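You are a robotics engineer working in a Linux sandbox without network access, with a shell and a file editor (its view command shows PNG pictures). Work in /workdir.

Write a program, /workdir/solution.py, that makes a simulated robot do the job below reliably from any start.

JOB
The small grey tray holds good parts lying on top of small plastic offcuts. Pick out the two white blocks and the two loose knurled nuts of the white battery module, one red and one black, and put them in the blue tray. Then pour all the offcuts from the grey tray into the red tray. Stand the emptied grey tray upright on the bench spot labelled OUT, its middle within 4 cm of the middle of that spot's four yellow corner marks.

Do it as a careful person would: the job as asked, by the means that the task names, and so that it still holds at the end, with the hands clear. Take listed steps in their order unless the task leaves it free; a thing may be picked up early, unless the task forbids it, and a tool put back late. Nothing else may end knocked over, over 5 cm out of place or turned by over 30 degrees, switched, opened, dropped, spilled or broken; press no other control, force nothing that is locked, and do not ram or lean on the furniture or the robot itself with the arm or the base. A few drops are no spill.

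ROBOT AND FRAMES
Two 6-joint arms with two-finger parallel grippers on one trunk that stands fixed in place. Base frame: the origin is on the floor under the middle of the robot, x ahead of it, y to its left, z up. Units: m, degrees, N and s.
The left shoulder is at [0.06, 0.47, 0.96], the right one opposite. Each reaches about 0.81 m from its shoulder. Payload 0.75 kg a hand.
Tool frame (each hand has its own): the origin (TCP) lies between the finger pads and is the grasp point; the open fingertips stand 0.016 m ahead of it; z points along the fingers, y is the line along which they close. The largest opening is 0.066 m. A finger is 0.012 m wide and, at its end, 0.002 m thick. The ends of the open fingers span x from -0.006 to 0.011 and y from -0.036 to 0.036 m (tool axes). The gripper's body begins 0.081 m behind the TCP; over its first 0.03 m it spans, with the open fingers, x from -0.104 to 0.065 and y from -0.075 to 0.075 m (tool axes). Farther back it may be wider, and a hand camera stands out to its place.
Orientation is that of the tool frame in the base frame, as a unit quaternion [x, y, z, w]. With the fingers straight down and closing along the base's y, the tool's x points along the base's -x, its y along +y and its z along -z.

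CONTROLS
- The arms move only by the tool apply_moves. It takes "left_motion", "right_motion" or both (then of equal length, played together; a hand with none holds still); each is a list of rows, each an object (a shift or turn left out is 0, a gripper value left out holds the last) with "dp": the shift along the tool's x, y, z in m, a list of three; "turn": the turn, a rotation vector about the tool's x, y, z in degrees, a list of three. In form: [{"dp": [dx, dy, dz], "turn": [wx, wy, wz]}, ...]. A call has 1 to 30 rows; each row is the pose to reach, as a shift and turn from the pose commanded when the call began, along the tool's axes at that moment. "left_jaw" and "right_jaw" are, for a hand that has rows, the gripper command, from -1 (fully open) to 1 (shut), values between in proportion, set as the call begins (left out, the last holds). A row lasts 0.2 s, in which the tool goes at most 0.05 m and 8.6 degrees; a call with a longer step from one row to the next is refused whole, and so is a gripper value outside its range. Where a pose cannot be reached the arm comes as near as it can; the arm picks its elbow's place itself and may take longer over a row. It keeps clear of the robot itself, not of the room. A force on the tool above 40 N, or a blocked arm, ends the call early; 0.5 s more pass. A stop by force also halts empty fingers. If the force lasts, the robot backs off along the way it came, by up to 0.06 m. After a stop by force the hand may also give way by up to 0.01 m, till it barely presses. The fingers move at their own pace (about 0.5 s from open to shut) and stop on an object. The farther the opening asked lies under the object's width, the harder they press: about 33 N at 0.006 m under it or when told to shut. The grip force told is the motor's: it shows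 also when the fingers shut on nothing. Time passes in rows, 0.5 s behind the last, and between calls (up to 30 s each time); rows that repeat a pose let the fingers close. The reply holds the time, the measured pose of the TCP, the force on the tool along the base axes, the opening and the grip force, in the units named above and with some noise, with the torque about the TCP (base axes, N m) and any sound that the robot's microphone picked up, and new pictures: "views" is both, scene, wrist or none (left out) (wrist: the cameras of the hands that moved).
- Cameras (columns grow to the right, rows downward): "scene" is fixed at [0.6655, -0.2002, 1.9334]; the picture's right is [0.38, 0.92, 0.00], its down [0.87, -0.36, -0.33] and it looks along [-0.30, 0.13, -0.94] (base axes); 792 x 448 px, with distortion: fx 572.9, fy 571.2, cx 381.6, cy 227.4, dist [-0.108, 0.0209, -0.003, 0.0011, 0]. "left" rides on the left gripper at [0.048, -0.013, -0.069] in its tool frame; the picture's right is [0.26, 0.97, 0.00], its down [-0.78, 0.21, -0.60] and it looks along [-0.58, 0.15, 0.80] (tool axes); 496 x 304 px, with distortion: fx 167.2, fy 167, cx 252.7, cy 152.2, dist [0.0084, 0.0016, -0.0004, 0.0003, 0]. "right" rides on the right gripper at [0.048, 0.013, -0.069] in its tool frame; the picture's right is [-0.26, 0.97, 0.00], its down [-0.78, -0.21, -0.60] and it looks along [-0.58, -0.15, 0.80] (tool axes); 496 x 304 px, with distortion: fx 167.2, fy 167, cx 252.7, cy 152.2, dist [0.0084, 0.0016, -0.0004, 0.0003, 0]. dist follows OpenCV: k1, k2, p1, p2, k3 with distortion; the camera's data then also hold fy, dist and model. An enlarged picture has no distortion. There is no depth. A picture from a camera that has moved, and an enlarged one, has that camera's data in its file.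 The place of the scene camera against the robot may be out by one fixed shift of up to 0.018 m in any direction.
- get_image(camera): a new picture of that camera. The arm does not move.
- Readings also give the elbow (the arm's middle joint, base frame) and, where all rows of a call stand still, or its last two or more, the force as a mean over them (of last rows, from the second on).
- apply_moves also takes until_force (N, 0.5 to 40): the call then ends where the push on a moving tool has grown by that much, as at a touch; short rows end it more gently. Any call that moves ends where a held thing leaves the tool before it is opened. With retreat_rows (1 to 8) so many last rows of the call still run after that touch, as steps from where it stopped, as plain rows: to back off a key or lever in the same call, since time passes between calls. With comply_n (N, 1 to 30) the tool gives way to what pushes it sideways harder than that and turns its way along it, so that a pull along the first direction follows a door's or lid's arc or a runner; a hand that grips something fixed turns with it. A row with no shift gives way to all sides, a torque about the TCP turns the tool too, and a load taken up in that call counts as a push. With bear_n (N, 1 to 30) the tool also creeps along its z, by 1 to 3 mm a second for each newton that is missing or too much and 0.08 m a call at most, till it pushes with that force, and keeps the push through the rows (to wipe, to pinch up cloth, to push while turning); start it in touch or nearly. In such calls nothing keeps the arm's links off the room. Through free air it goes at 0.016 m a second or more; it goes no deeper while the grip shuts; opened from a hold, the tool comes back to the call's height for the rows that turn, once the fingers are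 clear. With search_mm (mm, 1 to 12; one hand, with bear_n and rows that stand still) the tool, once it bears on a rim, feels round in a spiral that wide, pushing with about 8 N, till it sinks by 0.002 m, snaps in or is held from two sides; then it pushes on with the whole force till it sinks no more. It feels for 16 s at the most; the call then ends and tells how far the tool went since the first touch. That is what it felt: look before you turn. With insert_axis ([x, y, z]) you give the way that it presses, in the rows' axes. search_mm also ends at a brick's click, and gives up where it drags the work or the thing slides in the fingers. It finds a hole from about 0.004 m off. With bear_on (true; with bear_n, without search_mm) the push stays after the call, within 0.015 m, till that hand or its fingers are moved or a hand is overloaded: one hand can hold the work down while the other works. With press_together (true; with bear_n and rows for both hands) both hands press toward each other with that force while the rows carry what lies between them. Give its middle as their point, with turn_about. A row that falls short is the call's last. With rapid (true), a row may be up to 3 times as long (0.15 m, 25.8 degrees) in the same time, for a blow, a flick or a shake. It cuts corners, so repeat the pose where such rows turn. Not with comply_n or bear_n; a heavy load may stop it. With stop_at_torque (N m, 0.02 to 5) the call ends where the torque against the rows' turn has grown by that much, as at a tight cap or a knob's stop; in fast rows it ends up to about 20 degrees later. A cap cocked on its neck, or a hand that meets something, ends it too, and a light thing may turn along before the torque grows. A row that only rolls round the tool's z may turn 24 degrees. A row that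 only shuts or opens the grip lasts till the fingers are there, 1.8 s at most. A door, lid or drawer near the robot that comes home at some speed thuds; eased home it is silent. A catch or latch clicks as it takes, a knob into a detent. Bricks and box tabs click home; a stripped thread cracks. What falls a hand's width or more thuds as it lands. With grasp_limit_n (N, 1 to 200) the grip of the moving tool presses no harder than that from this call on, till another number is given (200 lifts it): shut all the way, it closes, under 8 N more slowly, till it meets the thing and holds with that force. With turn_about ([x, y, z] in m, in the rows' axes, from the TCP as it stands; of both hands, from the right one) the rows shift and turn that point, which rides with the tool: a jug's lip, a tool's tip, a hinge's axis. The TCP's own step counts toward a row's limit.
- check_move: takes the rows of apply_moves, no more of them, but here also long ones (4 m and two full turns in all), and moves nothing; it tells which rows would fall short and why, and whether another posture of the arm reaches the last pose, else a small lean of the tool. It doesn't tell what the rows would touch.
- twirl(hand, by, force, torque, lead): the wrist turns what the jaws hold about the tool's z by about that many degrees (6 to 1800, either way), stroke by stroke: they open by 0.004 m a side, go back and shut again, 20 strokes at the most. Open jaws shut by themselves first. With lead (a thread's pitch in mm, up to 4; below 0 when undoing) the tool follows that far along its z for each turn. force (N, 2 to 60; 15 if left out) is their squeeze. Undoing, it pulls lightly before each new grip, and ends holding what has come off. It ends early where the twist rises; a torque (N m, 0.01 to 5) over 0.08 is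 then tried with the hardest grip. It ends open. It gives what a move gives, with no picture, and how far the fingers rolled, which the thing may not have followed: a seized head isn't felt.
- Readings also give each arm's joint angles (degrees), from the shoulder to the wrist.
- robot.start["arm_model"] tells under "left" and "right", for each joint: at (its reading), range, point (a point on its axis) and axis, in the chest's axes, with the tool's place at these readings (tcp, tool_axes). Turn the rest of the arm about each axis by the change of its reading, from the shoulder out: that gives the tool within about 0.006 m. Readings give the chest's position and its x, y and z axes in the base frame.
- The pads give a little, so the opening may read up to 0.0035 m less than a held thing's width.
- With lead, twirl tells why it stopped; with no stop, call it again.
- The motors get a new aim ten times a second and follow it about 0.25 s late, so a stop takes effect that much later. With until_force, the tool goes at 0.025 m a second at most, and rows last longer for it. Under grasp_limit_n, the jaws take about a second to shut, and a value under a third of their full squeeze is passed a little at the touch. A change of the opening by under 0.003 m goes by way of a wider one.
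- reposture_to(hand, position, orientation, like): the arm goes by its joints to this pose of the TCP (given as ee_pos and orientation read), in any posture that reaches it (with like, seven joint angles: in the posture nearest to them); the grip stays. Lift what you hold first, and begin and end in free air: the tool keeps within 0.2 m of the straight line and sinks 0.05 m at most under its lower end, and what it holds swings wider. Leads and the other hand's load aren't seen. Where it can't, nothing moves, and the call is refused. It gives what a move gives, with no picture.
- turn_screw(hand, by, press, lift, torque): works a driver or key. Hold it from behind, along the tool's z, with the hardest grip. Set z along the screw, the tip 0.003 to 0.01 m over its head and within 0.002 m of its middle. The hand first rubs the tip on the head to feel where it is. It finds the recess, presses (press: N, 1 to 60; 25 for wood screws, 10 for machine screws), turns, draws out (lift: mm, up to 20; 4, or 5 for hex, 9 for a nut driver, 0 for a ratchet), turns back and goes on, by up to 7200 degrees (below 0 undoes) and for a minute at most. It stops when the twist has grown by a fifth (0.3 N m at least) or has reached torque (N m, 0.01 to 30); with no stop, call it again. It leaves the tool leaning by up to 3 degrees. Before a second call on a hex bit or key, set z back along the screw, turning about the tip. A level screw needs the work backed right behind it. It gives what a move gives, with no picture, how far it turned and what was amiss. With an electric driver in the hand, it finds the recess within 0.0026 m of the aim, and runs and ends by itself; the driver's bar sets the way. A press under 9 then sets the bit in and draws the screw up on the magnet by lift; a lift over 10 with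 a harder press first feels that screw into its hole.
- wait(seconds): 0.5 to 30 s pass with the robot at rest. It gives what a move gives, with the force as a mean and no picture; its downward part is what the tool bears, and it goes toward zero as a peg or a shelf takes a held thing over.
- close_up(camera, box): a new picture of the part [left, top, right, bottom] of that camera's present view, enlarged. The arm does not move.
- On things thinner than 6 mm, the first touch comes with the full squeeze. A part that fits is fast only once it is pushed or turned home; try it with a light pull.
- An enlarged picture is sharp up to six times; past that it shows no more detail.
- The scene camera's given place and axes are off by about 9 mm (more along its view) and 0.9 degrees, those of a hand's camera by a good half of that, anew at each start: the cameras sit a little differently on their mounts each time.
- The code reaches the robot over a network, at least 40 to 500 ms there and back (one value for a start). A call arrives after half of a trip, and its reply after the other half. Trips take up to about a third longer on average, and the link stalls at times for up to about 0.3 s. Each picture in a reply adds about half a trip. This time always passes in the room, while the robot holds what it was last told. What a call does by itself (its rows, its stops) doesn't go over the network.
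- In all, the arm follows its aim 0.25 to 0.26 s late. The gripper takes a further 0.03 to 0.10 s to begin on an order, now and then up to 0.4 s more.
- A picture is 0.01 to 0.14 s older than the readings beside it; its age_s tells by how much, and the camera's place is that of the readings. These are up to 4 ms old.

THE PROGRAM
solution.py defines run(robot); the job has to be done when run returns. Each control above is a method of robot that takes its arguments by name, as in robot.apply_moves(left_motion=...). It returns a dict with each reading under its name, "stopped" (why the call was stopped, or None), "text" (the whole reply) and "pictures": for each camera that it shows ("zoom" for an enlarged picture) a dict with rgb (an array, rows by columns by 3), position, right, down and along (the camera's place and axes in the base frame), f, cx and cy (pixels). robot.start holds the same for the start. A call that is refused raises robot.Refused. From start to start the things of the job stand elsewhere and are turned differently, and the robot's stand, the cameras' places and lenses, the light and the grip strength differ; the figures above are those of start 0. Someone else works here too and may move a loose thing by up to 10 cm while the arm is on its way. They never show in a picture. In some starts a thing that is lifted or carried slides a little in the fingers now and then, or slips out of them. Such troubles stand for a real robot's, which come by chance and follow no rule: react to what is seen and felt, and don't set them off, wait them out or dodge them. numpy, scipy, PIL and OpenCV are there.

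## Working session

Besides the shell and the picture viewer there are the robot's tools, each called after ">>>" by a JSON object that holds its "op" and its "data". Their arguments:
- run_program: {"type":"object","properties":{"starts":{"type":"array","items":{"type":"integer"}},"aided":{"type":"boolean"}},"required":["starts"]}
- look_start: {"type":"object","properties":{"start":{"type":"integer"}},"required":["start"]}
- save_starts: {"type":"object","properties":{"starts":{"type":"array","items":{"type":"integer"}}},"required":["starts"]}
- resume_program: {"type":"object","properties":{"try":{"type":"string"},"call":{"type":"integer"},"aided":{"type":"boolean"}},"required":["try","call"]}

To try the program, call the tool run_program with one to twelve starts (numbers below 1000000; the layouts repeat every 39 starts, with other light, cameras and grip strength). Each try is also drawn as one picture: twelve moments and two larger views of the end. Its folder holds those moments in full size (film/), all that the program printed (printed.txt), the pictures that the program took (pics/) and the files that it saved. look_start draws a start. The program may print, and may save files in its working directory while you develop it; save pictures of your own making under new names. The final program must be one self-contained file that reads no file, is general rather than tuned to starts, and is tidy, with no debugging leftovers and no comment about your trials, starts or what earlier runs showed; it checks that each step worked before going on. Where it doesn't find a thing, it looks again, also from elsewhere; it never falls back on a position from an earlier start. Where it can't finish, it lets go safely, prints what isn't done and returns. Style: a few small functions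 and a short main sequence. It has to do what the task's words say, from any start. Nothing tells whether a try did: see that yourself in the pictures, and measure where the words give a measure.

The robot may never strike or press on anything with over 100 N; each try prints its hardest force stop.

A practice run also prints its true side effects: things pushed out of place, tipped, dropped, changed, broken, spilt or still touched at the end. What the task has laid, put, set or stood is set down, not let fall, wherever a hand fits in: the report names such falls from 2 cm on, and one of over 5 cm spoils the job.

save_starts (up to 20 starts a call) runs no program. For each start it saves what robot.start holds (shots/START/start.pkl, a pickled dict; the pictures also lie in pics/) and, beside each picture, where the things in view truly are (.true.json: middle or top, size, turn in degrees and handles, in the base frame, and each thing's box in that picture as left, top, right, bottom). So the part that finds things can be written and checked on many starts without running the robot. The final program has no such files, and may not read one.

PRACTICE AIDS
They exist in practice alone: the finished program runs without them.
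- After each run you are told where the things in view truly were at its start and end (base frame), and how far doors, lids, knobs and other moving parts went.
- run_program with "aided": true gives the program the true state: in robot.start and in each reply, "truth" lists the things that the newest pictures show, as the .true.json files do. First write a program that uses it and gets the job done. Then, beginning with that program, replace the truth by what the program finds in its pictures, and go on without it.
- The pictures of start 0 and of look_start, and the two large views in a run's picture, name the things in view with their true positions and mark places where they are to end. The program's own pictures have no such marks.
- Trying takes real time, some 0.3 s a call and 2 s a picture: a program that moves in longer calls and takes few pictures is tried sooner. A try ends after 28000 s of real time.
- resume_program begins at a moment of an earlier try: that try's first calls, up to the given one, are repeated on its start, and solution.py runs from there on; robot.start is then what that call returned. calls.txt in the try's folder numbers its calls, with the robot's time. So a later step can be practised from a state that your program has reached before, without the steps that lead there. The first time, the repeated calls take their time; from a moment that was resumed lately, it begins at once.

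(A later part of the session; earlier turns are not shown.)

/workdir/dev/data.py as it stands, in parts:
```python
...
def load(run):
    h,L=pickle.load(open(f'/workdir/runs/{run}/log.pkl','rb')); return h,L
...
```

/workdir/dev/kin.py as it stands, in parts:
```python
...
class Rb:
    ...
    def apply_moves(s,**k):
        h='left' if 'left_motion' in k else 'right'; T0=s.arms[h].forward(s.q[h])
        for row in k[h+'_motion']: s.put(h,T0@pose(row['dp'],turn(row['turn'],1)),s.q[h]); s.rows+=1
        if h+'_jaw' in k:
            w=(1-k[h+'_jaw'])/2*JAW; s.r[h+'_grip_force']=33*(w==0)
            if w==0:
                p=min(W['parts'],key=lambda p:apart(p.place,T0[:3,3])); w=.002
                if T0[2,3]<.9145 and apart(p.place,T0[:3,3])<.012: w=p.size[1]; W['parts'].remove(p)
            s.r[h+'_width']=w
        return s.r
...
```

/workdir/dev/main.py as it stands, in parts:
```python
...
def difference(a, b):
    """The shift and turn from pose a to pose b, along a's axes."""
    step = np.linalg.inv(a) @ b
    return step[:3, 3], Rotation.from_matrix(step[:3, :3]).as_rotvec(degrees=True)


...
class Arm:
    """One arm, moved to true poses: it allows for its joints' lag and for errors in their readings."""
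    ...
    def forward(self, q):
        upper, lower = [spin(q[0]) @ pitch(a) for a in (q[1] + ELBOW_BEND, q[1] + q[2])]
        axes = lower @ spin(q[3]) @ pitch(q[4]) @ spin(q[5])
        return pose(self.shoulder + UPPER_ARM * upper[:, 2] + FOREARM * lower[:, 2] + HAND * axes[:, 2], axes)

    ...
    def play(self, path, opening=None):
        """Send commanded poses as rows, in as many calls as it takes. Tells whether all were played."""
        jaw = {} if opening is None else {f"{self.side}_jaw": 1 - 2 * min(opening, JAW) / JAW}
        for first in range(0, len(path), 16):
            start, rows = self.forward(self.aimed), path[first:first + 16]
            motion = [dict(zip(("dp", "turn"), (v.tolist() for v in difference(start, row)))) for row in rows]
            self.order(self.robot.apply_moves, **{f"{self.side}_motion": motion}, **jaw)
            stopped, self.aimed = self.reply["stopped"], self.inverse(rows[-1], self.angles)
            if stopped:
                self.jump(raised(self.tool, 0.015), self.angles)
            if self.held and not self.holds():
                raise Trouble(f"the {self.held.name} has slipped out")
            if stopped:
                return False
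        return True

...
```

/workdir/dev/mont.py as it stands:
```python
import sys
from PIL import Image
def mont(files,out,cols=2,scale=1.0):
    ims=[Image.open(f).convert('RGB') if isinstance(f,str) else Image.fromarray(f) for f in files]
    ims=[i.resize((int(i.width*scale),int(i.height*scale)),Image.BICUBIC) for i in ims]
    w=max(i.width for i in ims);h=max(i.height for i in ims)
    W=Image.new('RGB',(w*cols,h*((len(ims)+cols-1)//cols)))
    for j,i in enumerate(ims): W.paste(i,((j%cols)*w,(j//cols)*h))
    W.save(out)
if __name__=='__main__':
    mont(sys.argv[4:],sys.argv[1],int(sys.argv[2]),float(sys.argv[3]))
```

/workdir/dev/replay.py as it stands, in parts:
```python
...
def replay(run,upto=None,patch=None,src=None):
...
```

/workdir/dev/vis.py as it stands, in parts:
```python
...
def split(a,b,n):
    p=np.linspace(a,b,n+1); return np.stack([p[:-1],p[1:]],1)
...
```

View /workdir/runs/027_start136/film.png

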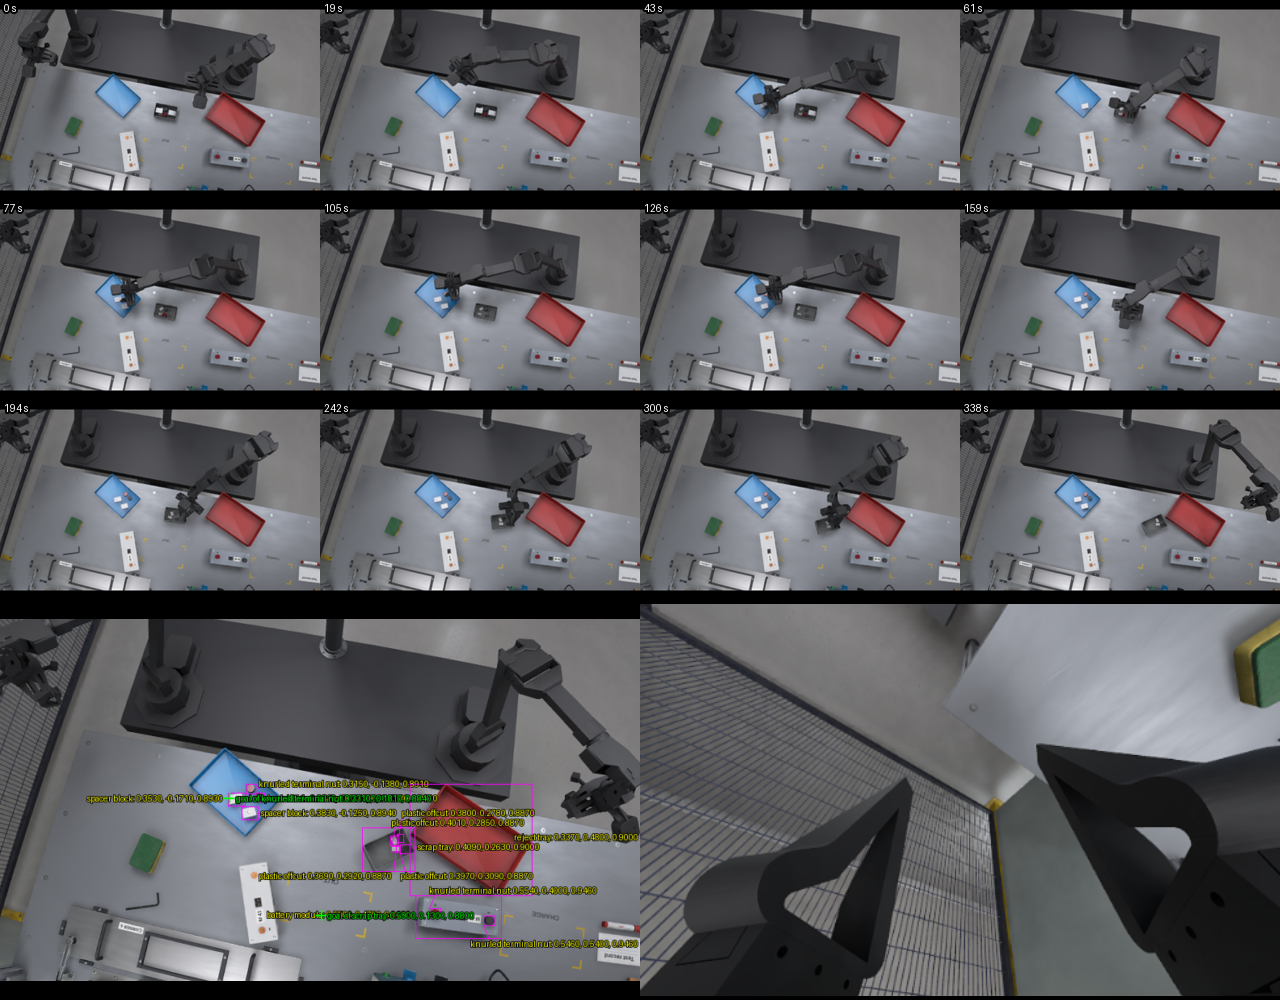

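```bash
cd /workdir; cut -c1-170 runs/027_start136/log.txt | sed -n 1,168p
```

```text
#1 3s jump [ 250.  620. 1150.] h38 t0 err [-3.7 -1.9  5.8] [-0.1 -1.2 -0.1] F[ 8  6 10] 
#2 4s jump [ 250. -620. 1150.] h-38 t0 err [-3.9  3.2  6.6] [-0.  -1.4 -0.3] F[ 9 -5 10] 
#3 4s discover grey[352. 108.]95 red[312. 480.]65 blue[ 312. -168.]60 spot [564. 136.] 
#4 9s jump [354.5 108.  980. ] h0 t0 err [-0.1 -0.7  2. ] [ 0.   0.  -0.2] F[-10  13  -3] 
#5 9s calibrate [ 46.9  -8.9 -71.5] 
#6 11s move [354.5 108.2 980. ] h5 t0 err [-1.2 -0.6 -4.1] [-0.1  0.2  0.6] F[ 4 -5  6] w66.0 
#7 11s fit_tray grey[370.2  94. ]92 off [ 0.6 -0.  -0.5 -1.6  1.6  0. ] 
#8 15s move [ 500.6  178.  1068.2] h-34 t15 err [-0.6  0.7  1.3] [-0.4 -0.3  0.1] F[-18  12 -10] w66.0 
#9 15s align shift [ 30. -10.   0.] spot [594. 126. 880.] 
#10 19s move [ 252.5  -68.3 1070.2] h-40 t25 err [ 0.9 -1.5  2.6] [ 0.5 -0.  -0. ] F[ -7  21 -10] w66.0 
#11 19s fit_tray blue[ 325.6 -180.1]61 off [ 0.6  0.4 -1.1 -1.7  3.3  0.3] 
#12 19s fit_tray blue[ 326.  -180.2]61 off [ 0.5  0.4 -1.1 -1.6  3.2  0.4] 
#13 24s move [372.7  94.  980. ] h2 t0 err [0.9 0.8 1.7] [ 0.3 -0.1 -0.2] F[-1  0  4] w66.0 
#14 24s fit_tray grey[365.2  96.5]90 off [ 0.7  0.4 -1.1 -1.9  3.2  1. ] 
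#15 24s fit_tray grey[365.2  96.4]90 off [ 0.8  0.4 -1.  -2.1  3.1  1.4] 
#15 24s find_parts block[365.4  62.1]-90 block[363.8 128.5]-90 
#15 24s find_parts red nut[381.6  94.2]0 
#15 24s find_parts black nut[349.1  93.6]0 
#15 24s plan_grasp [365.4  60.9 912.9] h-90 t10 o34 
#17 31s move [365.4  60.9 951.2] h-90 t10 err [ 0.2  0.5 -1.9] [-0.   0.4  0.1] F[-3  3  4] w34.1 
#18 31s fit_tray grey[365.3  96.2]90 off [ 0.8  0.3 -1.  -2.1  3.1  1.3] 
#18 31s find_parts block[365.2  60.9]-90 
#19 34s move [365.2  59.8 919.9] h-90 t10 err [1.4 0.3 1.5] [-0.2  0.  -0. ] F[ 1 -2  6] w34.1 
#20 35s move [365.2  59.8 912.9] h-90 t10 err [0.8 0.5 0.3] [-0.3 -0.  -0.2] F[ 2 -2  6] w34.1 
#21 36s grip 0.0 -> 25.1 [365.8  60.1 912.8] h-90 t10 
#22 38s move [365.8  60.1 961.8] h-90 t10 err [-0.3 -1.  -0.2] [ 0.2  0.2 -0.5] F[ 1 -1 -9] w25.1 
#22 38s plan_drop [ 376.9 -127.7  916. ] h-62 t35 
#23 41s move [ 376.9 -127.7  946. ] h-62 t35 err [-1.3  1.6 -2.4] [0.1 0.3 0. ] F[-11  23  -2] w25.1 
#24 41s fit_tray blue[ 325.4 -179.8]60 off [ 0.9  0.3 -1.1 -2.1  3.1  1.3] 
#25 43s move [ 376.9 -127.9  923. ] h-63 t35 err [-1.8 -0.9 -2.2] [0.2 0.4 0.1] F[ 2 -4  6] w25.1 
#26 44s move [ 376.9 -127.9  916. ] h-63 t35 err [ 1.  -0.1 -0.9] [-0.2  0.   0.4] F[ 12 -24  -1] w25.1 
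#27 46s grip 36.1 -> 36.1 [ 378.  -127.2  913.3] h-63 t35 
#28 47s move [ 378.  -127.2  945.9] h-63 t35 err [-0.2 -0.3 -0.4] [-0.1 -0.1  0.1] F[ 0 -1 -8] w36.1 
#28 47s let_go  
#29 50s move [ 265.   -80.5 1070.1] h-40 t25 err [-0.  -0.8  6.1] [ 0.6 -0.4 -0.2] F[ 0 -2 -7] w66.0 
#30 50s fit_tray blue[ 325.9 -181.7]60 off [ 0.9  0.4 -1.  -2.1  3.2  1.3] 
#31 50s fit_tray blue[ 326.3 -181.3]60 off [ 0.8  0.3 -1.  -2.   3.2  1.3] 
#31 50s find_parts block[ 377.  -125.7]-63 
#32 55s move [367.8  96.2 980.1] h-0 t0 err [-1.5  0.5 -1.3] [ 0.   0.3 -0.2] F[-3  4  0] w66.0 
#33 55s fit_tray grey[365.9  97.1]90 off [ 0.9  0.3 -1.  -2.2  3.3  1.7] 
#34 55s fit_tray grey[364.8  97.2]90 off [ 1.   0.4 -0.9 -2.6  3.3  2.1] 
#34 55s find_parts block[363.3 129.9]-90 
#34 55s find_parts red nut[380.9  95.1]0 
#34 55s find_parts black nut[348.7  94.4]0 
#34 55s plan_grasp [363.3 126.6 912.5] h-90 t0 o34 
#35 61s move [363.3 126.6 950. ] h-90 t0 err [2.  0.1 3.1] [-0.6 -0.1 -0.2] F[ 13 -16   2] w34.1 
#36 61s fit_tray grey[364.6  96.7]90 off [ 1.1  0.3 -1.  -2.6  3.3  2.1] 
#36 61s find_parts block[363.9 128.8]-90 
#37 63s move [363.9 125.5 919.5] h-90 t0 err [ 0.5  1.1 -1.3] [-0.2  0.   0.2] F[ 2 -1  6] w34.1 
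#38 64s move [363.9 125.5 912.5] h-90 t0 err [ 1.  -0.3 -0.2] [-0.2  0.1 -0.3] F[ 1 -2  6] w34.1 
#39 66s grip 0.0 -> 25.1 [364.7 125.2 911.9] h-90 t0 
#40 68s move [364.7 125.2 960.9] h-90 t0 err [ 0.5 -1.2  3.1] [ 0.  -0.1 -0.1] F[ 0 -1 -8] w25.1 
#40 68s plan_drop [ 340.2 -151.   917.8] h-66 t35 
#41 71s move [ 340.2 -151.   949.7] h-66 t35 err [-0.9  0.5 -3.9] [-0.   0.8 -0. ] F[-10  24  -2] w24.9 
#42 71s fit_tray blue[ 325.5 -179.1]60 off [ 1.1  0.3 -1.  -2.5  3.2  2.2] 
#43 73s move [ 339.5 -148.8  924.8] h-66 t35 err [-0.6 -2.8  9. ] [-0.1 -0.9  0.1] F[ 12 -28   3] w24.9 
#44 75s move [ 339.5 -148.8  917.8] h-66 t35 err [ 0.6 -4.9 14.3] [ 0.4 -2.4  0. ] F[  8 -23  16] w24.9 
#45 76s grip 35.9 -> 35.9 [ 339.6 -153.8  931.6] h-66 t38 
#46 78s move [ 339.6 -153.8  945.8] h-66 t38 err [ -0.8   5.5 -12.5] [-0.1 -1.6  0.1] F[  4 -14  -5] w35.9 
#46 78s let_go  
#47 80s move [ 265.   -79.7 1070.1] h-40 t25 err [-1.8  9.3 -8.9] [ 1.7 -2.8 -0. ] F[ 2 -1 -8] w65.8 
#48 80s fit_tray blue[ 326.  -181.8]59 off [ 1.1  0.3 -1.  -2.5  3.3  2.2] 
#49 80s fit_tray blue[ 326.5 -181.6]59 off [ 1.   0.3 -1.  -2.6  3.3  2.2] 
#49 80s find_parts block[ 344.8 -170.2]-67 block[ 377.9 -126.6]-63 
#50 85s move [367.1  96.7 980. ] h-0 t0 err [ -1.4   3.5 -23.3] [ 2.1  0.1 -0.1] F[-9 11 -3] w65.8 
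#51 85s fit_tray grey[364.7  97.8]90 off [ 1.1  0.3 -1.  -2.7  3.4  2.3] 
#52 85s fit_tray grey[364.2  98. ]90 off [ 1.1  0.3 -1.  -2.8  3.4  2.5] 
#52 85s find_parts red nut[380.3  95.6]-45 
#52 85s find_parts black nut[347.4  95.2]0 
#52 85s plan_grasp [381.4  95.6 907.9] h-0 t10 o37 
#53 88s move [381.4  95.6 951.2] h-0 t10 err [ -0.8  -0.1 -18.2] [ 2.5 -1.2 -0.9] F[ 12 -15   1] w36.7 
#54 88s fit_tray grey[364.3  98.5]90 off [ 1.1  0.3 -1.  -2.9  3.4  2.5] 
#54 88s find_parts red nut[381.   96.3]0 
#55 91s move [382.2  96.3 914.9] h-0 t10 err [ 0.3 -2.6 -6.2] [ 2.7 -1.9  0.6] F[-6  8  8] w36.7 
#56 92s move [382.2  96.3 907.9] h-0 t10 err [ 1.3 -3.4  0.5] [ 2.8 -2.2  0.6] F[-9 11 17] w37.2 
#57 93s grip 0.0 -> 24.9 [385.3  92.6 908.1] h-3 t13 
#58 95s move [385.3  92.6 959.1] h-3 t13 err [ -5.5   0.8 -15.7] [ 2.4 -0.5  0.2] F[ 0  1 -8] w24.9 
#58 95s plan_drop [ 305.5 -138.3  910.7] h-68 t30 
#59 99s move [ 305.5 -138.3  940.7] h-68 t30 err [-4.   2.9 -9.2] [-0.6 -1.4  0.5] F[-6 12  2] w24.9 
#60 99s fit_tray blue[ 326.3 -179.9]59 off [ 1.1  0.3 -1.  -2.8  3.3  2.6] 
#61 101s move [ 305.4 -136.5  917.7] h-68 t30 err [ 0.3  0.5 -8.7] [ 0.4 -1.7  0.1] F[-6 14  4] w24.9 
#62 102s move [ 305.4 -136.5  910.7] h-68 t30 err [ 1.1 -1.3 -1.6] [-0.1 -2.3  0.2] F[-2  2 10] w24.9 
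#63 104s grip 35.9 -> 35.9 [ 306.6 -137.5  902.6] h-68 t32 
#64 105s move [ 306.6 -137.5  942. ] h-68 t32 err [ -1.3   1.7 -10.7] [-0.2 -1.7  0.2] F[  5 -12  -5] w35.9 
#64 105s let_go  
#65 107s move [ 266.   -80.2 1070. ] h-40 t25 err [ -3.6   8.2 -10.6] [ 1.9 -1.8 -0.2] F[ 1  0 -7] w66.0 
#66 107s fit_tray blue[ 324.8 -184.8]59 off [ 1.1  0.3 -1.  -2.8  3.4  2.6] 
#67 107s fit_tray blue[ 325.3 -184.7]59 off [ 1.1  0.3 -1.  -2.7  3.4  2.6] 
#67 107s find_parts block[ 344.  -173.7]-66 block[ 377.  -130.1]-63 
#67 107s find_parts red nut[ 311.  -144.7]-45 
#68 112s move [366.8  98.5 980. ] h-0 t0 err [ -3.8   4.  -27.7] [1.  0.3 0.2] F[-1  2  2] w66.0 
#69 112s fit_tray grey[365.1  96.5]89 off [ 1.1  0.3 -1.  -2.8  3.4  2.6] 
#70 112s fit_tray grey[364.4  96.9]89 off [ 1.1  0.4 -1.  -2.8  3.5  2.7] 
#70 112s find_parts black nut[348.3  94.8]0 
#70 112s plan_grasp [351.6  94.8 907.5] h-1 t0 o37 
#71 116s move [351.6  94.8 950. ] h-1 t0 err [  1.6   1.  -24.7] [ 1.3 -0.6  0.1] F[-1  1  5] w37.0 
#72 116s fit_tray grey[365.2  97. ]89 off [ 1.1  0.3 -1.  -2.8  3.5  2.7] 
#72 116s find_parts black nut[349.1  94.9]0 
#73 118s move [352.4  94.9 914.5] h-1 t0 err [ 3.5 -4.  -6.8] [ 1.9 -1.7 -0.1] F[ 1 -1 13] w37.2 
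#74 119s move [352.4  94.9 907.5] h-1 t0 err [ 5.7 -8.3  0.2] [ 3.2 -2.6  0.6] F[ 7 -7 23] w37.4 
#75 120s grip 0.0 -> 24.2 [357.7  86.  907.5] h-4 t4 
#76 122s move [357.7  86.  958.5] h-4 t4 err [ -3.2  -0.7 -16.2] [ 2.  -0.8  0.1] F[ 0  0 -8] w22.0 
#76 122s plan_drop [ 324.4 -108.1  912.2] h-65 t25 
#77 126s move [ 324.4 -108.1  942.2] h-65 t25 err [ -0.4   0.1 -10.3] [-0.9 -2.6  0.3] F[-8 20 -1] w22.0 
#78 126s fit_tray blue[ 325.5 -182.1]59 off [ 1.   0.3 -1.1 -2.7  3.4  2.8] 
#79 128s move [ 324.5 -105.4  919.2] h-64 t25 err [ 0.8 -2.2 -5.8] [ 0.1 -2.6  0.4] F[-10  20   2] w22.0 
#80 129s move [ 324.5 -105.4  912.2] h-64 t25 err [ 1.6 -3.3  0.4] [ 0.4 -2.9 -0.6] F[-5 10 10] w22.0 
#81 130s grip 33.0 -> 33.0 [ 326.3 -108.   902.9] h-64 t27 
#82 131s move [ 326.3 -108.   946.1] h-64 t27 err [ -0.2   2.6 -17.5] [ 0.2 -1.3  0.1] F[ 2 -7 -6] w33.0 
#82 131s let_go  
#83 134s move [ 265.4  -82.4 1070. ] h-40 t25 err [ -3.1   8.2 -14.7] [ 0.6 -2.   0. ] F[ 1 -1 -7] w66.0 
#84 134s fit_tray blue[ 323.6 -184.9]59 off [ 1.   0.3 -1.  -2.7  3.4  2.8] 
#85 134s fit_tray blue[ 324.1 -185. ]59 off [ 1.   0.2 -1.1 -2.7  3.4  2.8] 
#85 134s find_parts block[ 342.7 -174.4]-66 block[ 376.3 -130.9]-65 
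#85 134s find_parts red nut[ 310. -145.]-90 
#85 134s find_parts black nut[ 328.5 -114.7]-45 
#87 142s move [ 273.   498.2 1149.1] h-25 t0 err [  0.9   9.  -35.3] [ 3.3 -2.6  0.2] F[ -8  -3 -10] w66.0 
#88 142s fit_tray red[328.5 471.7]64 off [ 1.  -0.1 -0.1 -2.7  2.9  2.7] 
#90 149s move [367.7  97.  980.1] h-1 t0 err [  0.7   2.5 -16.8] [ 1.7 -1.5  0.1] F[-11  13  -5] w66.0 
#91 149s fit_tray grey[362.7  98.6]89 off [ 1.  -0.3 -0.  -2.8  3.   2.9] 
#92 149s fit_tray grey[361.8  99.2]89 off [ 1.1 -0.3  0.  -3.   3.1  3. ] 
#92 149s plan_pinch [367.8 157.6 916. ] h-1 t50 cpu 2.3
#93 156s move [367.8 157.6 950.5] h-1 t50 err [  2.2   2.1 -14.2] [ 0.8 -2.2 -2.5] F[  6 -10  -3] w18.5 
#94 156s fit_tray None off [ 1.1 -0.3  0.  -3.   3.1  3. ] 
#95 159s move [364.3  99.2 980.1] h-1 t0 err [ -2.2   1.2 -15.3] [ 2.4 -1.2  0.2] F[-11  14  -4] w66.0 
#96 159s fit_tray grey[368.1 130.2]93 off [ 1.1 -0.5 -0.1 -3.2  3.   3.1] 
#96 159s plan_pinch [370.3 188.9 916. ] h3 t50 cpu 2.3
#97 166s move [370.3 188.9 950.5] h3 t50 err [  2.8   0.8 -13.2] [ 1.4 -2.3 -3.2] F[  8 -11  -4] w18.0 
#98 166s fit_tray grey[371.3 130.3]91 off [ 1.  -0.5 -0.1 -3.1  3.1  3.1] 
#99 168s move [374.9 188.9 923. ] h1 t50 err [  6.7 -14.    2.3] [ 3.3 -3.8 -3.8] F[-9  5 10] w17.6 
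#100 169s move [374.9 188.9 916. ] h1 t50 err [11.1 -3.2  8.9] [ 2.2 -4.8 -4.3] F[  4 -10   1] w17.6 
#101 171s grip 0.0 -> 0.0 [384.9 187.7 922.6] h3 t54 
#102 172s grip 11.0 -> 11.0 [384.9 188.9 922.2] h4 t54 
#103 174s move [384.9 188.9 960.6] h4 t54 err [ 5.  -2.1 -1. ] [ 2.  -3.6 -4.4] F[ 1  0 -9] w11.0 
#103 174s let_go  
#104 178s move [ 295.2  444.6 1149.1] h39 t0 err [ -2.5   6.3 -29.9] [3.8 1.4 0.5] F[-8 -1 -9] w65.6 
#105 178s fit_tray red[327.2 471.4]64 off [ 0.9 -0.4  0.1 -2.9  3.3  2.8] 
#107 186s move [370.3 128.1 980. ] h-114 t0 err [  0.7   2.4 -17.1] [-1.9 -1.1  0.2] F[-11  13  -4] w65.6 
#108 186s fit_tray grey[367.7 156.9]93 off [ 1.  -0.5  0.1 -2.9  3.2  2.8] 
#109 186s fit_tray grey[368.1 156.9]93 off [ 0.9 -0.4  0.1 -2.9  3.1  2.8] 
#109 186s plan_pinch [369.8 215.6 916. ] h3 t50 cpu 2.1
#111 196s move [369.8 215.6 950.5] h3 t50 err [  4.3  -1.8 -15.3] [ 1.6 -2.6 -1.7] F[0 2 5] w17.8 
#112 196s fit_tray None off [ 0.9 -0.4  0.1 -2.9  3.1  2.8] 
#114 203s move [367.2 154.6 980. ] h-112 t0 err [ -0.5  -0.4 -14.9] [-2.3 -2.   0.1] F[-11  12  -4] w65.6 
#115 203s fit_tray grey[372.2 185.7]98 off [ 0.9 -0.5  0.  -2.8  3.   2.8] 
#115 203s plan_pinch [369.1 244.3 916. ] h8 t50 cpu 2.1
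#117 212s move [369.1 244.3 950.5] h8 t50 err [  5.2  -4.6 -14.8] [ 2.1 -2.9 -2. ] F[-5 10  3] w18.0 
#118 212s fit_tray grey[374.6 190.6]99 off [ 0.6 -0.5 -0.1 -2.8  2.9  2.6] 
#119 214s move [370.3 249.2 923. ] h9 t50 err [ 11.5 -14.5  10.8] [ 4.1 -5.  -4.5] F[-10   3  19] w17.6 
#120 216s move [370.3 249.2 916. ] h9 t50 err [18.5 -8.  16.7] [ 3.5 -6.6 -3.6] F[ 0  0 26] w18.5 
#121 218s grip 0.0 -> 0.0 [389.3 242.9 932.2] h10 t57 
#122 220s grip 11.0 -> 11.4 [388.5 244.1 932.1] h10 t56 
#123 221s move [388.5 244.1 960.2] h10 t56 err [ 2.  -2.5 -4.6] [ 2.3 -2.2 -4.6] F[ 2  1 -8] w11.0 
#123 221s let_go  
#125 226s move [ 326.5  428.4 1149.1] h89 t0 err [ -4.    6.9 -25.3] [1.7 4.  1.4] F[ -9   0 -10] w65.6 
#126 226s fit_tray red[331.  474.9]64 off [ 0.6 -0.4  0.1 -2.7  2.9  2.5] 
#128 234s move [376.  188.6 980. ] h-56 t0 err [  3.6  -0.2 -13.5] [-0.1 -3.7  0.8] F[-9 10 -2] w65.6 
#129 234s fit_tray grey[390.3 192.3]104 off [ 0.6 -0.4  0.  -2.5  2.7  2.5] 
#130 234s fit_tray grey[390.8 192.7]104 off [ 0.6 -0.3  0.1 -2.3  2.6  2.5] 
#130 234s plan_pinch [381.5 250.6 916. ] h14 t50 cpu 2.3
#131 242s move [381.5 250.6 950.5] h14 t50 err [  3.5  -6.2 -14.5] [ 2.6 -2.1 -1.9] F[ 3 -2  8] w17.6 
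#132 242s fit_tray grey[391.1 195.3]104 off [ 0.5 -0.3  0.1 -2.3  2.6  2.6] 
#133 244s move [382.1 253.3 923. ] h14 t50 err [  8.1 -10.2  10.4] [ 3.5 -4.1 -4. ] F[-7 -2 23] w17.4 
#134 246s move [382.1 253.3 916. ] h14 t50 err [ 15.6 -10.   16.7] [ 3.9 -5.2 -3.8] F[-4  2 25] w16.5 
#135 247s grip 0.0 -> 0.0 [397.6 246.6 928.5] h15 t55 
#136 249s grip 11.0 -> 10.8 [397.6 245.7 929.1] h14 t55 
#137 250s move [397.6 245.7 960.5] h14 t55 err [ 2.2  0.3 -4.4] [ 2.  -1.7 -4.4] F[  1  -1 -10] w11.0 
#137 250s let_go  
```

```bash
cd /workdir/dev; cat > t51.py <<'EOF'
import pickle,sys
from main import *
np.set_printoptions(precision=1,suppress=True,linewidth=200)
start,L=pickle.load(open('/workdir/runs/027_start136/log.pkl','rb'))
for i in range(39,51):
    n,k,o=L[i]
    if n=='apply_moves':
        m=k['left_motion']; print('#',i+1,len(m),'last',np.array(m[-1]['dp'])*1e3,np.array(m[-1]['turn']),k.get('left_jaw'),o['stopped'],np.array(o['left_joint angles']))
        print('    ',o['text'][:600].replace('\n',' | '))
    else: print('#',i+1,n)
EOF
python t51.py; python show.py 2 1 027_start136:36,027_start136:42,027_start136:49 2>&1 | tail -2; cat show.py
```

```text
# 40 3 last [ -2.2   5.6 -73.2] [-1.9 -2.1 -0.4] None None [ 49.6  21.3   0.   79.6  -2.5  76.5 -39. ]
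     clock: 67.5 | left_ee_pos: [0.3698, 0.1186, 0.9618] | left_orientation: [0.701, 0.712, 0.019, 0.025] | left_ft_force: [-0.1, -1.3, -7.9] | left_ft_torque: [-0.23, -0.33, -0.02] | left_width: 0.0251 | left_grip_force: 24.9 | left_joint angles: [49.6, 21.3, 0.0, 79.6, -2.5, 76.5, -39.0] | left_elbow: [0.1669, 0.3449, 1.218] | right_ee_pos: [0.2443, -0.6164, 1.1574] | right_orientation: [0.325, 0.946, -0.006, 0.017] | right_ft_force: [1.7, -1.4, 0.0] | right_ft_torque: [-0.01, 0.0, -0.03] | right_width: 0.066 | right_grip_force: 0.2 | right_joint angles: [-38.5, -21.8, 0.0, 93.0, 0.0, 106.7, -0.6] | right_elbow: [0.0159, -0.435
# 41 13 last [-277.   -38.9   36. ] [ -4.9 -33.8 -23.9] None None [66.8 49.8  0.  40.1 -2.6 53.4  2.1]
     clock: 71.2 | left_ee_pos: [0.3368, -0.1588, 0.9491] | left_orientation: [0.514, 0.798, -0.161, 0.272] | left_ft_force: [-10.3, 23.5, -2.1] | left_ft_torque: [0.39, 0.24, 0.01] | left_width: 0.0249 | left_grip_force: 24.9 | left_joint angles: [66.8, 49.8, 0.0, 40.1, -2.6, 53.4, 2.1] | left_elbow: [0.1649, 0.224, 1.1078] | right_ee_pos: [0.2443, -0.6163, 1.1575] | right_orientation: [0.325, 0.946, -0.006, 0.017] | right_ft_force: [0.2, -1.0, 1.0] | right_ft_torque: [-0.02, 0.03, 0.02] | right_width: 0.066 | right_grip_force: 0.0 | right_joint angles: [-38.5, -21.8, 0.0, 93.0, 0.0, 106.7, -0.6] | right_elbow: [0.0159, -0.4352,
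# 42 close_up
# 43 2 last [-0.1  0.4 -5.1] [ 0.6 -2.5  0.1] None None [66.9 48.4  0.  45.6 -2.4 47.6  1.9]
     clock: 73.1 | left_ee_pos: [0.3354, -0.1595, 0.9368] | left_orientation: [0.514, 0.792, -0.169, 0.282] | left_ft_force: [12.5, -28.2, 3.4] | left_ft_torque: [0.47, 0.07, 0.02] | left_width: 0.0249 | left_grip_force: 24.4 | left_joint angles: [66.9, 48.4, 0.0, 45.6, -2.4, 47.6, 1.9] | left_elbow: [0.164, 0.2269, 1.115] | right_ee_pos: [0.2443, -0.6163, 1.1575] | right_orientation: [0.325, 0.946, -0.006, 0.017] | right_ft_force: [0.5, -0.8, 1.1] | right_ft_torque: [0.02, 0.0, -0.04] | right_width: 0.066 | right_grip_force: 0.0 | right_joint angles: [-38.5, -21.8, 0.0, 93.0, 0.0, 106.7, -0.6] | right_elbow: [0.0159, -0.4352, 1.
# 44 4 last [29.6  1.  30.9] [0.1 3.  0. ] None None [66.7 48.   0.  47.4 -1.7 44.8  1.3]
     clock: 74.8 | left_ee_pos: [0.3363, -0.1614, 0.9351] | left_orientation: [0.513, 0.788, -0.18, 0.29] | left_ft_force: [8.2, -23.2, 15.5] | left_ft_torque: [0.36, 0.08, 0.0] | left_width: 0.0249 | left_grip_force: 24.6 | left_joint angles: [66.7, 48.0, 0.0, 47.4, -1.7, 44.8, 1.3] | left_elbow: [0.164, 0.2288, 1.1169] | right_ee_pos: [0.2443, -0.6163, 1.1575] | right_orientation: [0.325, 0.946, -0.006, 0.017] | right_ft_force: [1.4, -0.5, 1.2] | right_ft_torque: [0.01, 0.0, 0.01] | right_width: 0.066 | right_grip_force: 0.0 | right_joint angles: [-38.5, -21.8, 0.0, 93.0, 0.0, 106.7, -0.6] | right_elbow: [0.0159, -0.4352, 1.261
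# 45 2 last [ 0. -0.  0.] [-0.  0.  0.] -0.08787878787878789 None [66.7 48.   0.  47.5 -1.6 44.7  1.3]
     clock: 76.5 | left_ee_pos: [0.3358, -0.1615, 0.9347] | left_orientation: [0.512, 0.788, -0.181, 0.29] | left_ft_force: [6.8, -14.2, 4.4] | left_mean force: [1.21, -2.53, 0.57] | left_ft_torque: [0.39, 0.31, 0.02] | left_width: 0.0359 | left_grip_force: 0.0 | left_joint angles: [66.7, 48.0, 0.0, 47.5, -1.6, 44.7, 1.3] | left_elbow: [0.164, 0.2288, 1.1169] | left hand out of reach, approached as far as the arm can: row 1 (row 1: the arm can't take that pose from this posture; short by 0.0 m and 4.0 degrees) | right_ee_pos: [0.2442, -0.6163, 1.1576] | right_orientation: [0.325, 0.946, -0.006, 0.017] | right_ft_force: [1.4
# 46 2 last [-34.2   1.  -39. ] [-0.1 -3.4 -0.2] None None [66.6 45.   0.  53.6 -1.6 39.9  1.2]
     clock: 77.8 | left_ee_pos: [0.3345, -0.1558, 0.9365] | left_orientation: [0.511, 0.783, -0.188, 0.301] | left_ft_force: [3.7, -13.6, -4.7] | left_ft_torque: [-0.02, -0.13, -0.02] | left_width: 0.0359 | left_grip_force: 0.1 | left_joint angles: [66.6, 45.0, 0.0, 53.6, -1.6, 39.9, 1.2] | left_elbow: [0.161, 0.237, 1.13] | right_ee_pos: [0.2442, -0.6163, 1.1576] | right_orientation: [0.325, 0.946, -0.006, 0.017] | right_ft_force: [2.1, -0.8, 1.0] | right_ft_torque: [0.03, -0.02, 0.0] | right_width: 0.066 | right_grip_force: 0.1 | right_joint angles: [-38.5, -21.8, 0.0, 93.0, 0.0, 106.7, -0.6] | right_elbow: [0.0159, -0.4352, 1.
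# 47 8 last [ -10.4  -35.5 -162.7] [ -3.4  10.6 -36.7] -1.0 None [70.9 25.7  0.  58.6 -3.8 65.  42. ]
     clock: 80.3 | left_ee_pos: [0.2626, -0.0777, 1.063] | left_orientation: [0.245, 0.932, -0.202, 0.174] | left_ft_force: [1.6, -1.1, -7.8] | left_ft_torque: [-0.26, -0.21, -0.02] | left_width: 0.0658 | left_grip_force: 0.0 | left_joint angles: [70.9, 25.7, 0.0, 58.6, -3.8, 65.0, 42.0] | left_elbow: [0.1201, 0.2971, 1.205] | right_ee_pos: [0.2442, -0.6163, 1.1576] | right_orientation: [0.325, 0.946, -0.006, 0.017] | right_ft_force: [1.2, -1.4, 0.0] | right_ft_torque: [0.03, 0.03, -0.02] | right_width: 0.066 | right_grip_force: 0.0 | right_joint angles: [-38.5, -21.8, 0.0, 93.0, 0.0, 106.7, -0.6] | right_elbow: [0.0159, -0.4352,
# 48 get_image
# 49 close_up
# 50 10 last [ 33.1 235.2  55.4] [-24.8  17.6 -28.5] -1.0 None [50.9 24.4  0.  76.3 -1.1 75.3 51.6]
     clock: 84.8 | left_ee_pos: [0.3702, 0.0946, 0.9542] | left_orientation: [-0.005, 0.999, -0.022, 0.03] | left_ft_force: [-8.6, 11.0, -2.6] | left_ft_torque: [-0.29, -0.26, -0.04] | left_width: 0.0658 | left_grip_force: 0.0 | left_joint angles: [50.9, 24.4, 0.0, 76.3, -1.1, 75.3, 51.6] | left_elbow: [0.1721, 0.3319, 1.2088] | right_ee_pos: [0.2442, -0.6162, 1.1577] | right_orientation: [0.325, 0.946, -0.006, 0.017] | right_ft_force: [0.2, -1.0, 0.1] | right_ft_torque: [-0.01, -0.03, -0.01] | right_width: 0.066 | right_grip_force: 0.0 | right_joint angles: [-38.5, -21.8, 0.0, 93.0, 0.0, 106.7, -0.6] | right_elbow: [0.0159, -0.4
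# 51 get_image
    ^^^^^^^
ValueError: too many values to unpack (expected 2)
"""show.py cols scale run:call,call ..."""
import sys,pickle; sys.path.insert(0,'/workdir/dev')
from mont import mont
ims=[]
for a in sys.argv[3:]:
    run,ids=a.split(':'); L=pickle.load(open(f'/workdir/runs/{run}/log.pkl','rb'))[1]
    ims+=[list(L[int(i)-1][2]['pictures'].values())[0]['rgb'] for i in ids.split(',')]
mont(ims,'/workdir/dev/a.png',int(sys.argv[1]),float(sys.argv[2]))
```

```bash
cd /workdir/dev; cat replay.py; cat > t52.py <<'EOF'
import pickle,glob,re,sys
from collections import Counter
import numpy as np
keys=Counter()
for f in sorted(glob.glob('/workdir/runs/*/log.pkl')):
    try: start,L=pickle.load(open(f,'rb'))
    except Exception as e: continue
    for i,(n,k,o) in enumerate(L):
        keys.update(o.keys())
        for line in o['text'].split('\n'):
            if not re.match(r'(clock|left_|right_|chest)',line) and n in('apply_moves','reposture_to'):
                print(f.split('/')[-2],i+1,n,line[:230])
print(keys)
EOF
python t52.py > t52.txt; wc -l t52.txt; cut -d' ' -f4- t52.txt | sed 's/[-0-9.]\+/N/g' | cut -c1-110 | sort | uniq -c | sort -rn | head -20; grep -i "reach" t52.txt | cut -c1-260 | tail -40
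```

```text
"""replay(run, upto): rerun a run's own solution.py on its logged replies; returns its globals and the live objects."""
import sys,pickle,types,numpy as np
class End(BaseException): pass
class Fake:
    class Refused(Exception): pass
    def __init__(s,run,upto=None):
        s.start,s.log=pickle.load(open(f'/workdir/runs/{run}/log.pkl','rb')); s.i=0; s.upto=upto or len(s.log)
    def __getattr__(s,n):
        def f(**k):
            if s.i>=s.upto: raise End
            name,_,o=s.log[s.i]; s.i+=1
            if name!=n: print('diverged at',s.i,name,n); raise End
            return o
        return f
def replay(run,upto=None,patch=None,src=None):
    code=open(src or f'/workdir/runs/{run}/solution.py').read(); extra=code.split("print('calls', len(_LOG), 'clock', r.clock)")[-1] if "_LOG" in code else ""; code=code.split("# ---- development logging")[0]+extra.replace("def _run","def run").replace("_bx(g)","0")
    M=types.ModuleType('m'); exec(compile(code,'m','exec'),M.__dict__); live={}
    for c in('Bench','Arm'):
        def hook(cls):
            init=cls.__init__
            def w(self,*a): init(self,*a); live[getattr(self,'side','bench')]=self
            cls.__init__=w
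        hook(getattr(M,c))
    r=Fake(run,upto)
    if patch: patch(M,r)
    try: M.run(r)
    except End: pass
    return M,live,r
9203 t52.txt
   7489 left joints allow a turn about the tool's z of: [N, N]
   1343 right joints allow a turn about the tool's z of: [N, N]
    350 stops so far: N, the hardest at N N
     10 heard: thud
      3 stopped in row N (left hand): the force on the tool passed its limit at N N (the readings are from after the s
      2 stopped in row N (right hand): the held thing left the tool; the commanded pose is now the measured one
      2 left hand out of reach, approached as far as the arm can: row N (row N: the arm can't take that pose from this
      1 stopped in row N (right hand): the force on the tool passed its limit at N N (the readings are from after the 
      1 stopped in row N (left hand): the held thing left the tool; the commanded pose is now the measured one
      1 heard: thud, thud
      1 N, 'pictures': N, 'clock': N, 'left_ee_pos': N, 'left_orientation': N, 'left_ft_force': N, 'left_ft_torque': N
024_start119 113 apply_moves left hand out of reach, approached as far as the arm can: row 1 (row 1: the arm can't take that pose from this posture; short by 0.0 m and 3.0 degrees)
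027_start136 45 apply_moves left hand out of reach, approached as far as the arm can: row 1 (row 1: the arm can't take that pose from this posture; short by 0.0 m and 4.0 degrees)
Counter({'stopped': 13710, 'text': 13710, 'pictures': 13710, 'clock': 9207, 'left_ee_pos': 9207, 'left_orientation': 9207, 'left_ft_force': 9207, 'left_ft_torque': 9207, 'left_width': 9207, 'left_grip_force': 9207, 'left_joint angles': 9207, 'left_elbow': 9207
```

```bash
cd /workdir/dev; python show.py 2 1 027_start136:36,42,48,49; ls /workdir/runs/027_start136/ /workdir/runs/027_start136/film
```

```text
/workdir/runs/027_start136/:
calls.txt
film
film.png
log.pkl
log.txt
pics
printed.txt
solution.py

/workdir/runs/027_start136/film:
00_0s.png
01_19s.png
02_43s.png
03_61s.png
04_77s.png
05_105s.png
06_126s.png
07_159s.png
08_194s.png
09_242s.png
10_300s.png
11_338s.png
```

View /workdir/dev/a.png

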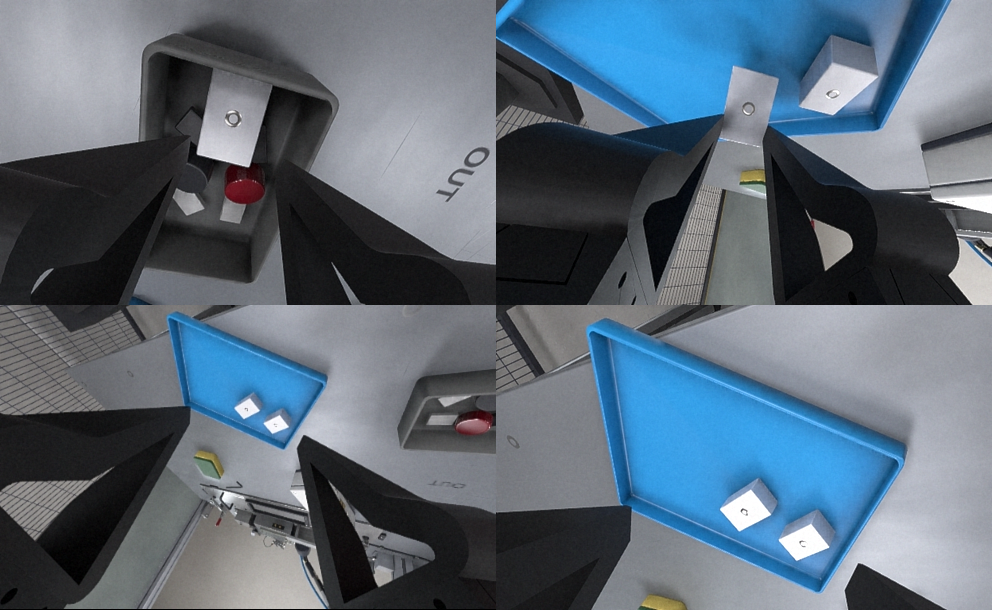

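```bash
cd /workdir/dev; cat > t53.py <<'EOF'
import sys
from replay import *
np.set_printoptions(precision=1,suppress=True,linewidth=200)
run,a,b=sys.argv[1],int(sys.argv[2]),int(sys.argv[3])
def patch(M,r):
    play=M.Arm.play
    def p(arm,path,opening=None):
        x=play(arm,path,opening)
        if r.i>=a:
            s,t=M.difference(arm.forward(arm.aimed),arm.read)
            print(r.i,'rows',len(path),'op',opening,'aimed',arm.aimed,'j-aimed',arm.joints-arm.aimed,'way',arm.way,'read-cmd',(arm.read[:3,3]-arm.forward(arm.aimed)[:3,3])*1e3,t)
        return x
    M.Arm.play=p
replay(run,b,patch)
EOF
python t53.py 027_start136 38 56; echo; python t53.py 024_start119 108 121; tail -22 ../runs/024_start119/log.txt | cut -c1-150
```

```text
38 rows 2 op None aimed [-49.7  23.5  85.9   2.2  67.7  38.9] j-aimed [0.1 0.1 0.1 0.6 0.  0. ] way [1 1 1 0 0 0] read-cmd [ 1.4  2.  -1.6] [-0.2  0.5  0.2]
39 rows 2 op 0 aimed [-49.7  23.5  85.9   2.2  67.7  38.9] j-aimed [0.1 0.2 0.1 0.4 0.1 0.1] way [1 1 1 0 0 0] read-cmd [ 1.2  2.  -2.1] [-0.1  0.5  0.2]
40 rows 3 op None aimed [-49.7  18.5  79.4   2.2  76.3  38.9] j-aimed [0.1 2.8 0.2 0.3 0.1 0. ] way [1 0 0 0 1 0] read-cmd [  1.    1.7 -23.6] [1.7 2.6 0.1]
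41 rows 13 op None aimed [-66.9  48.9  40.2   2.6  52.2  -2.2] j-aimed [ 0.1  0.8  0.1 -0.1  1.1  0.1] way [0 1 0 1 0 0] read-cmd [ -0.5   3.4 -11.9] [-0.   1.9  0. ]
43 rows 2 op None aimed [-66.7  45.5  46.9   1.9  46.5  -1.6] j-aimed [-0.2  2.9 -1.1  0.6  1.1 -0.4] way [1 0 1 0 0 1] read-cmd [ -0.9  -0.3 -28.2] [-0.4  2.8  0.2]
44 rows 4 op None aimed [-66.5  48.3  48.4   1.7  45.   -1.3] j-aimed [-0.2 -0.5 -0.7 -0.  -0.4 -0. ] way [1 1 1 0 0 1] read-cmd [-0.7 -4.6 12.8] [ 0.2 -1.7  0.1]
45 rows 2 op 0.0359 aimed [-66.5  48.3  48.4   1.7  45.   -1.3] j-aimed [-0.2 -0.6 -0.5 -0.1 -0.7 -0.1] way [1 1 1 0 0 1] read-cmd [-1.2 -4.7 12.4] [ 0.2 -1.8 -0. ]
46 rows 2 op None aimed [-66.5  45.4  45.5   1.7  47.6  -1.4] j-aimed [-0.1 -0.5  8.2 -0.2 -7.7  0.2] way [1 0 0 0 1 1] read-cmd [ -3.9   3.5 -37.7] [ 0.3 -0.   0.3]
47 rows 8 op 0.066 aimed [-71.   29.6  44.4   3.5  75.6 -42. ] j-aimed [  0.1  -4.   14.4   0.4 -10.6  -0.1] way [0 0 0 0 1 0] read-cmd [ -0.3   5.9 -39.3] [ 0.  -0.3  0.5]
50 rows 10 op 0.066 aimed [-51.5  26.2  69.8   2.2  82.8 -52.6] j-aimed [ 0.6 -2.   6.6 -1.  -7.6  0.9] way [1 1 1 0 1 0] read-cmd [  0.3   2.4 -17.2] [ 2.9 -1.   0.2]
53 rows 4 op 0.037 aimed [-54.2  22.4  77.8  11.5  68.9 -57.6] j-aimed [ 0.7  0.6  5.9 -0.7 -7.1 -0.6] way [0 0 1 1 0 0] read-cmd [ -0.6   4.  -35.1] [ 1.   0.6 -0.4]
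55 rows 2 op None aimed [-54.3  26.5  81.   12.2  64.4 -57.1] j-aimed [ 0.6 -1.9  5.2 -0.5 -7.1 -0.5] way [0 1 0 1 1 1] read-cmd [ 0.6  1.7 -8.6] [ 3.5 -1.4 -0.8]
56 rows 1 op None aimed [-54.2  27.2  81.6  12.1  63.3 -57.7] j-aimed [ 0.5 -2.5  4.6 -0.1 -6.3 -0.1] way [0 1 0 1 1 0] read-cmd [1.5 1.1 0.3] [ 3.7 -2.  -0.3]

109 rows 28 op None aimed [ -9.8 -16.6 140.4 -62.3  29.1  86.4] j-aimed [-0.2 -0.4  0.2  0.1 -0.1 -0.7] way [0 1 1 1 0 1] read-cmd [-1.5 -0.5  0.9] [-0.  -0.1 -0.4]
110 rows 16 op None aimed [-42.3  51.2  43.8  37.9  44.3 -48.9] j-aimed [ 0.2  0.5  0.9 -0.3 -0.2 -0.1] way [0 1 0 0 1 1] read-cmd [ -1.    2.3 -12.7] [-0.2  1.2  0.2]
111 rows 2 op None aimed [-42.4  51.6  47.4  41.1  40.7 -52.7] j-aimed [ 0.2  0.3 -0.7 -0.2  0.5  0.4] way [0 1 1 1 0 0] read-cmd [1.8 1.5 0.4] [-0.3  0.1 -0. ]
112 rows 3 op None aimed [-42.4  52.1  48.7  41.4  39.6 -53.6] j-aimed [ 0.2 -0.3 -0.6  0.9 -0.2 -0.1] way [0 1 1 1 0 0] read-cmd [4.  1.  9.9] [-0.1 -1.3  0.1]
113 rows 2 op 0.0129 aimed [-42.4  52.1  48.7  41.4  39.6 -53.6] j-aimed [ 0.1 -0.4 -0.5  1.3 -0.1 -0.8] way [0 1 1 1 0 0] read-cmd [ 4.3  1.3 10.4] [-0.2 -1.5 -0.2]
114 rows 3 op None aimed [-42.4  48.4  43.4  38.4  44.3 -48.8] j-aimed [-0.2  0.3  7.7  6.4 -5.2 -7.5] way [0 0 0 0 1 1] read-cmd [ -3.8   3.4 -43.9] [-0.6  0.3  0.9]
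115 rows 6 op 0.066 aimed [-31.1  36.9  53.    3.5  57.6 -21.6] j-aimed [-0.4 -0.4  8.3  1.4 -7.9 -1.5] way [1 0 0 0 1 1] read-cmd [ -4.3   1.2 -39.6] [-0.6 -0.2  0.1]
119 rows 26 op None aimed [ 37.2 -20.   92.5   3.1 107.4  -1.4] j-aimed [ 4.9 -3.9 10.3 -3.2 -7.4  4.3] way [1 1 0 1 1 1] read-cmd [-13.    1.3 -36.5] [ 3.  -0.9  0.3]
121 rows 3 op None aimed [ 36.4 -19.3  92.    4.6 108.   -2.9] j-aimed [ 5.4 -3.7 10.4 -3.3 -7.6  4. ] way [0 1 0 1 1 0] read-cmd [-13.7   3.6 -37.6] [ 3.2 -0.7 -0.3]
#97 161s plan_pinch [426.4  40.  916. ] h-1 t50 cpu 2.9
#98 168s move [426.4  40.  950.5] h-1 t50 err [-0.5  0.3 -2.2] [-0.1  0.5 -0.3] F[ 1 -2  6] w18.1 
#99 168s fit_tray grey[423.1  99.9]90 off [ 1.4  0.3 -1.1 -3.9  0.3  2.4] 
#100 170s move [428.1  41.4 923. ] h-0 t50 err [ 0.1 -0.6  0.7] [ 0.1 -0.  -0. ] F[ 1 -3  6] w18.1 
#101 171s move [428.1  41.4 916. ] h-0 t50 err [0.1 0.2 0.2] [ 0.2 -0.1 -0.2] F[ 0 -4  6] w18.1 
#102 172s grip 0.0 -> 1.9 [428.7  41.7 916.1] h-0 t50 
#103 177s move [393.3 330.  974.1] h-44 t50 err [-0.4 -0.6  6.2] [-0.5 -0.4  0.7] F[14 -4 -2] w1.9 
#104 177s look_for False red[421.3 322.4]81 
#106 185s move [ 461.2  422.6 1053. ] h-15 t102 err [1.4 0.  1.4] [0.1 0.  0.8] F[-10  -5   4] w1.9 
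#107 187s move [ 461.2  422.6 1053. ] h-15 t102 err [ 0.1  1.5 -0.3] [ 0.  -0.1 -0.1] F[-10  -5   4] w1.9 
#109 195s move [393.3 330.  974.1] h-44 t50 err [-2.5 -0.2 -0.4] [-0.1  0.2  0.3] F[0 3 4] w1.9 
#110 199s move [643.4  69.7 946.1] h-10 t50 err [-0.2  1.3 -7.5] [-0.1  0.9 -0. ] F[-20  20  -1] w1.9 
#111 200s move [643.4  69.7 923.1] h-10 t50 err [ 2.  -0.2  7.6] [-0.1 -0.8 -0.1] F[11 -9  9] w1.9 
#112 201s move [643.4  69.7 916.1] h-10 t50 err [ 2.4 -0.4  9.9] [ 0.2 -1.4  0.1] F[-4  6 11] w1.9 
#113 204s grip 12.9 -> 12.9 [646.1  69.7 926.5] h-10 t52 
#114 205s move [646.1  69.7 960.3] h-10 t52 err [ -4.8   2.6 -15. ] [-0.2 -1.4 -0.2] F[ 1  0 -8] w12.9 
#114 205s let_go  
#115 207s move [609.9 152.3 967.8] h-16 t30 err [-0.2  2.6 -8.2] [ 0.2 -2.9 -0.3] F[10 -6 -6] w65.7 
#116 207s fit_tray grey[651.9 124.8]79 off [ 1.4  0.3 -1.1 -3.8  0.3  2.4] 
#117 207s fit_tray grey[651.3 125. ]80 off [ 1.4  0.3 -1.1 -3.8  0.3  2.5] 
#119 215s move [ 250.  620. 1150.] h38 t0 err [-11.3   0.8 -28.7] [ 3.6 -2.   0.7] F[ -6  -6 -10] w65.7 
#121 217s move [ 250.  620. 1150.] h38 t0 err [-11.9   5.2 -30.4] [ 2.4 -1.  -1.1] F[-7 -5 -9] w65.7 
```

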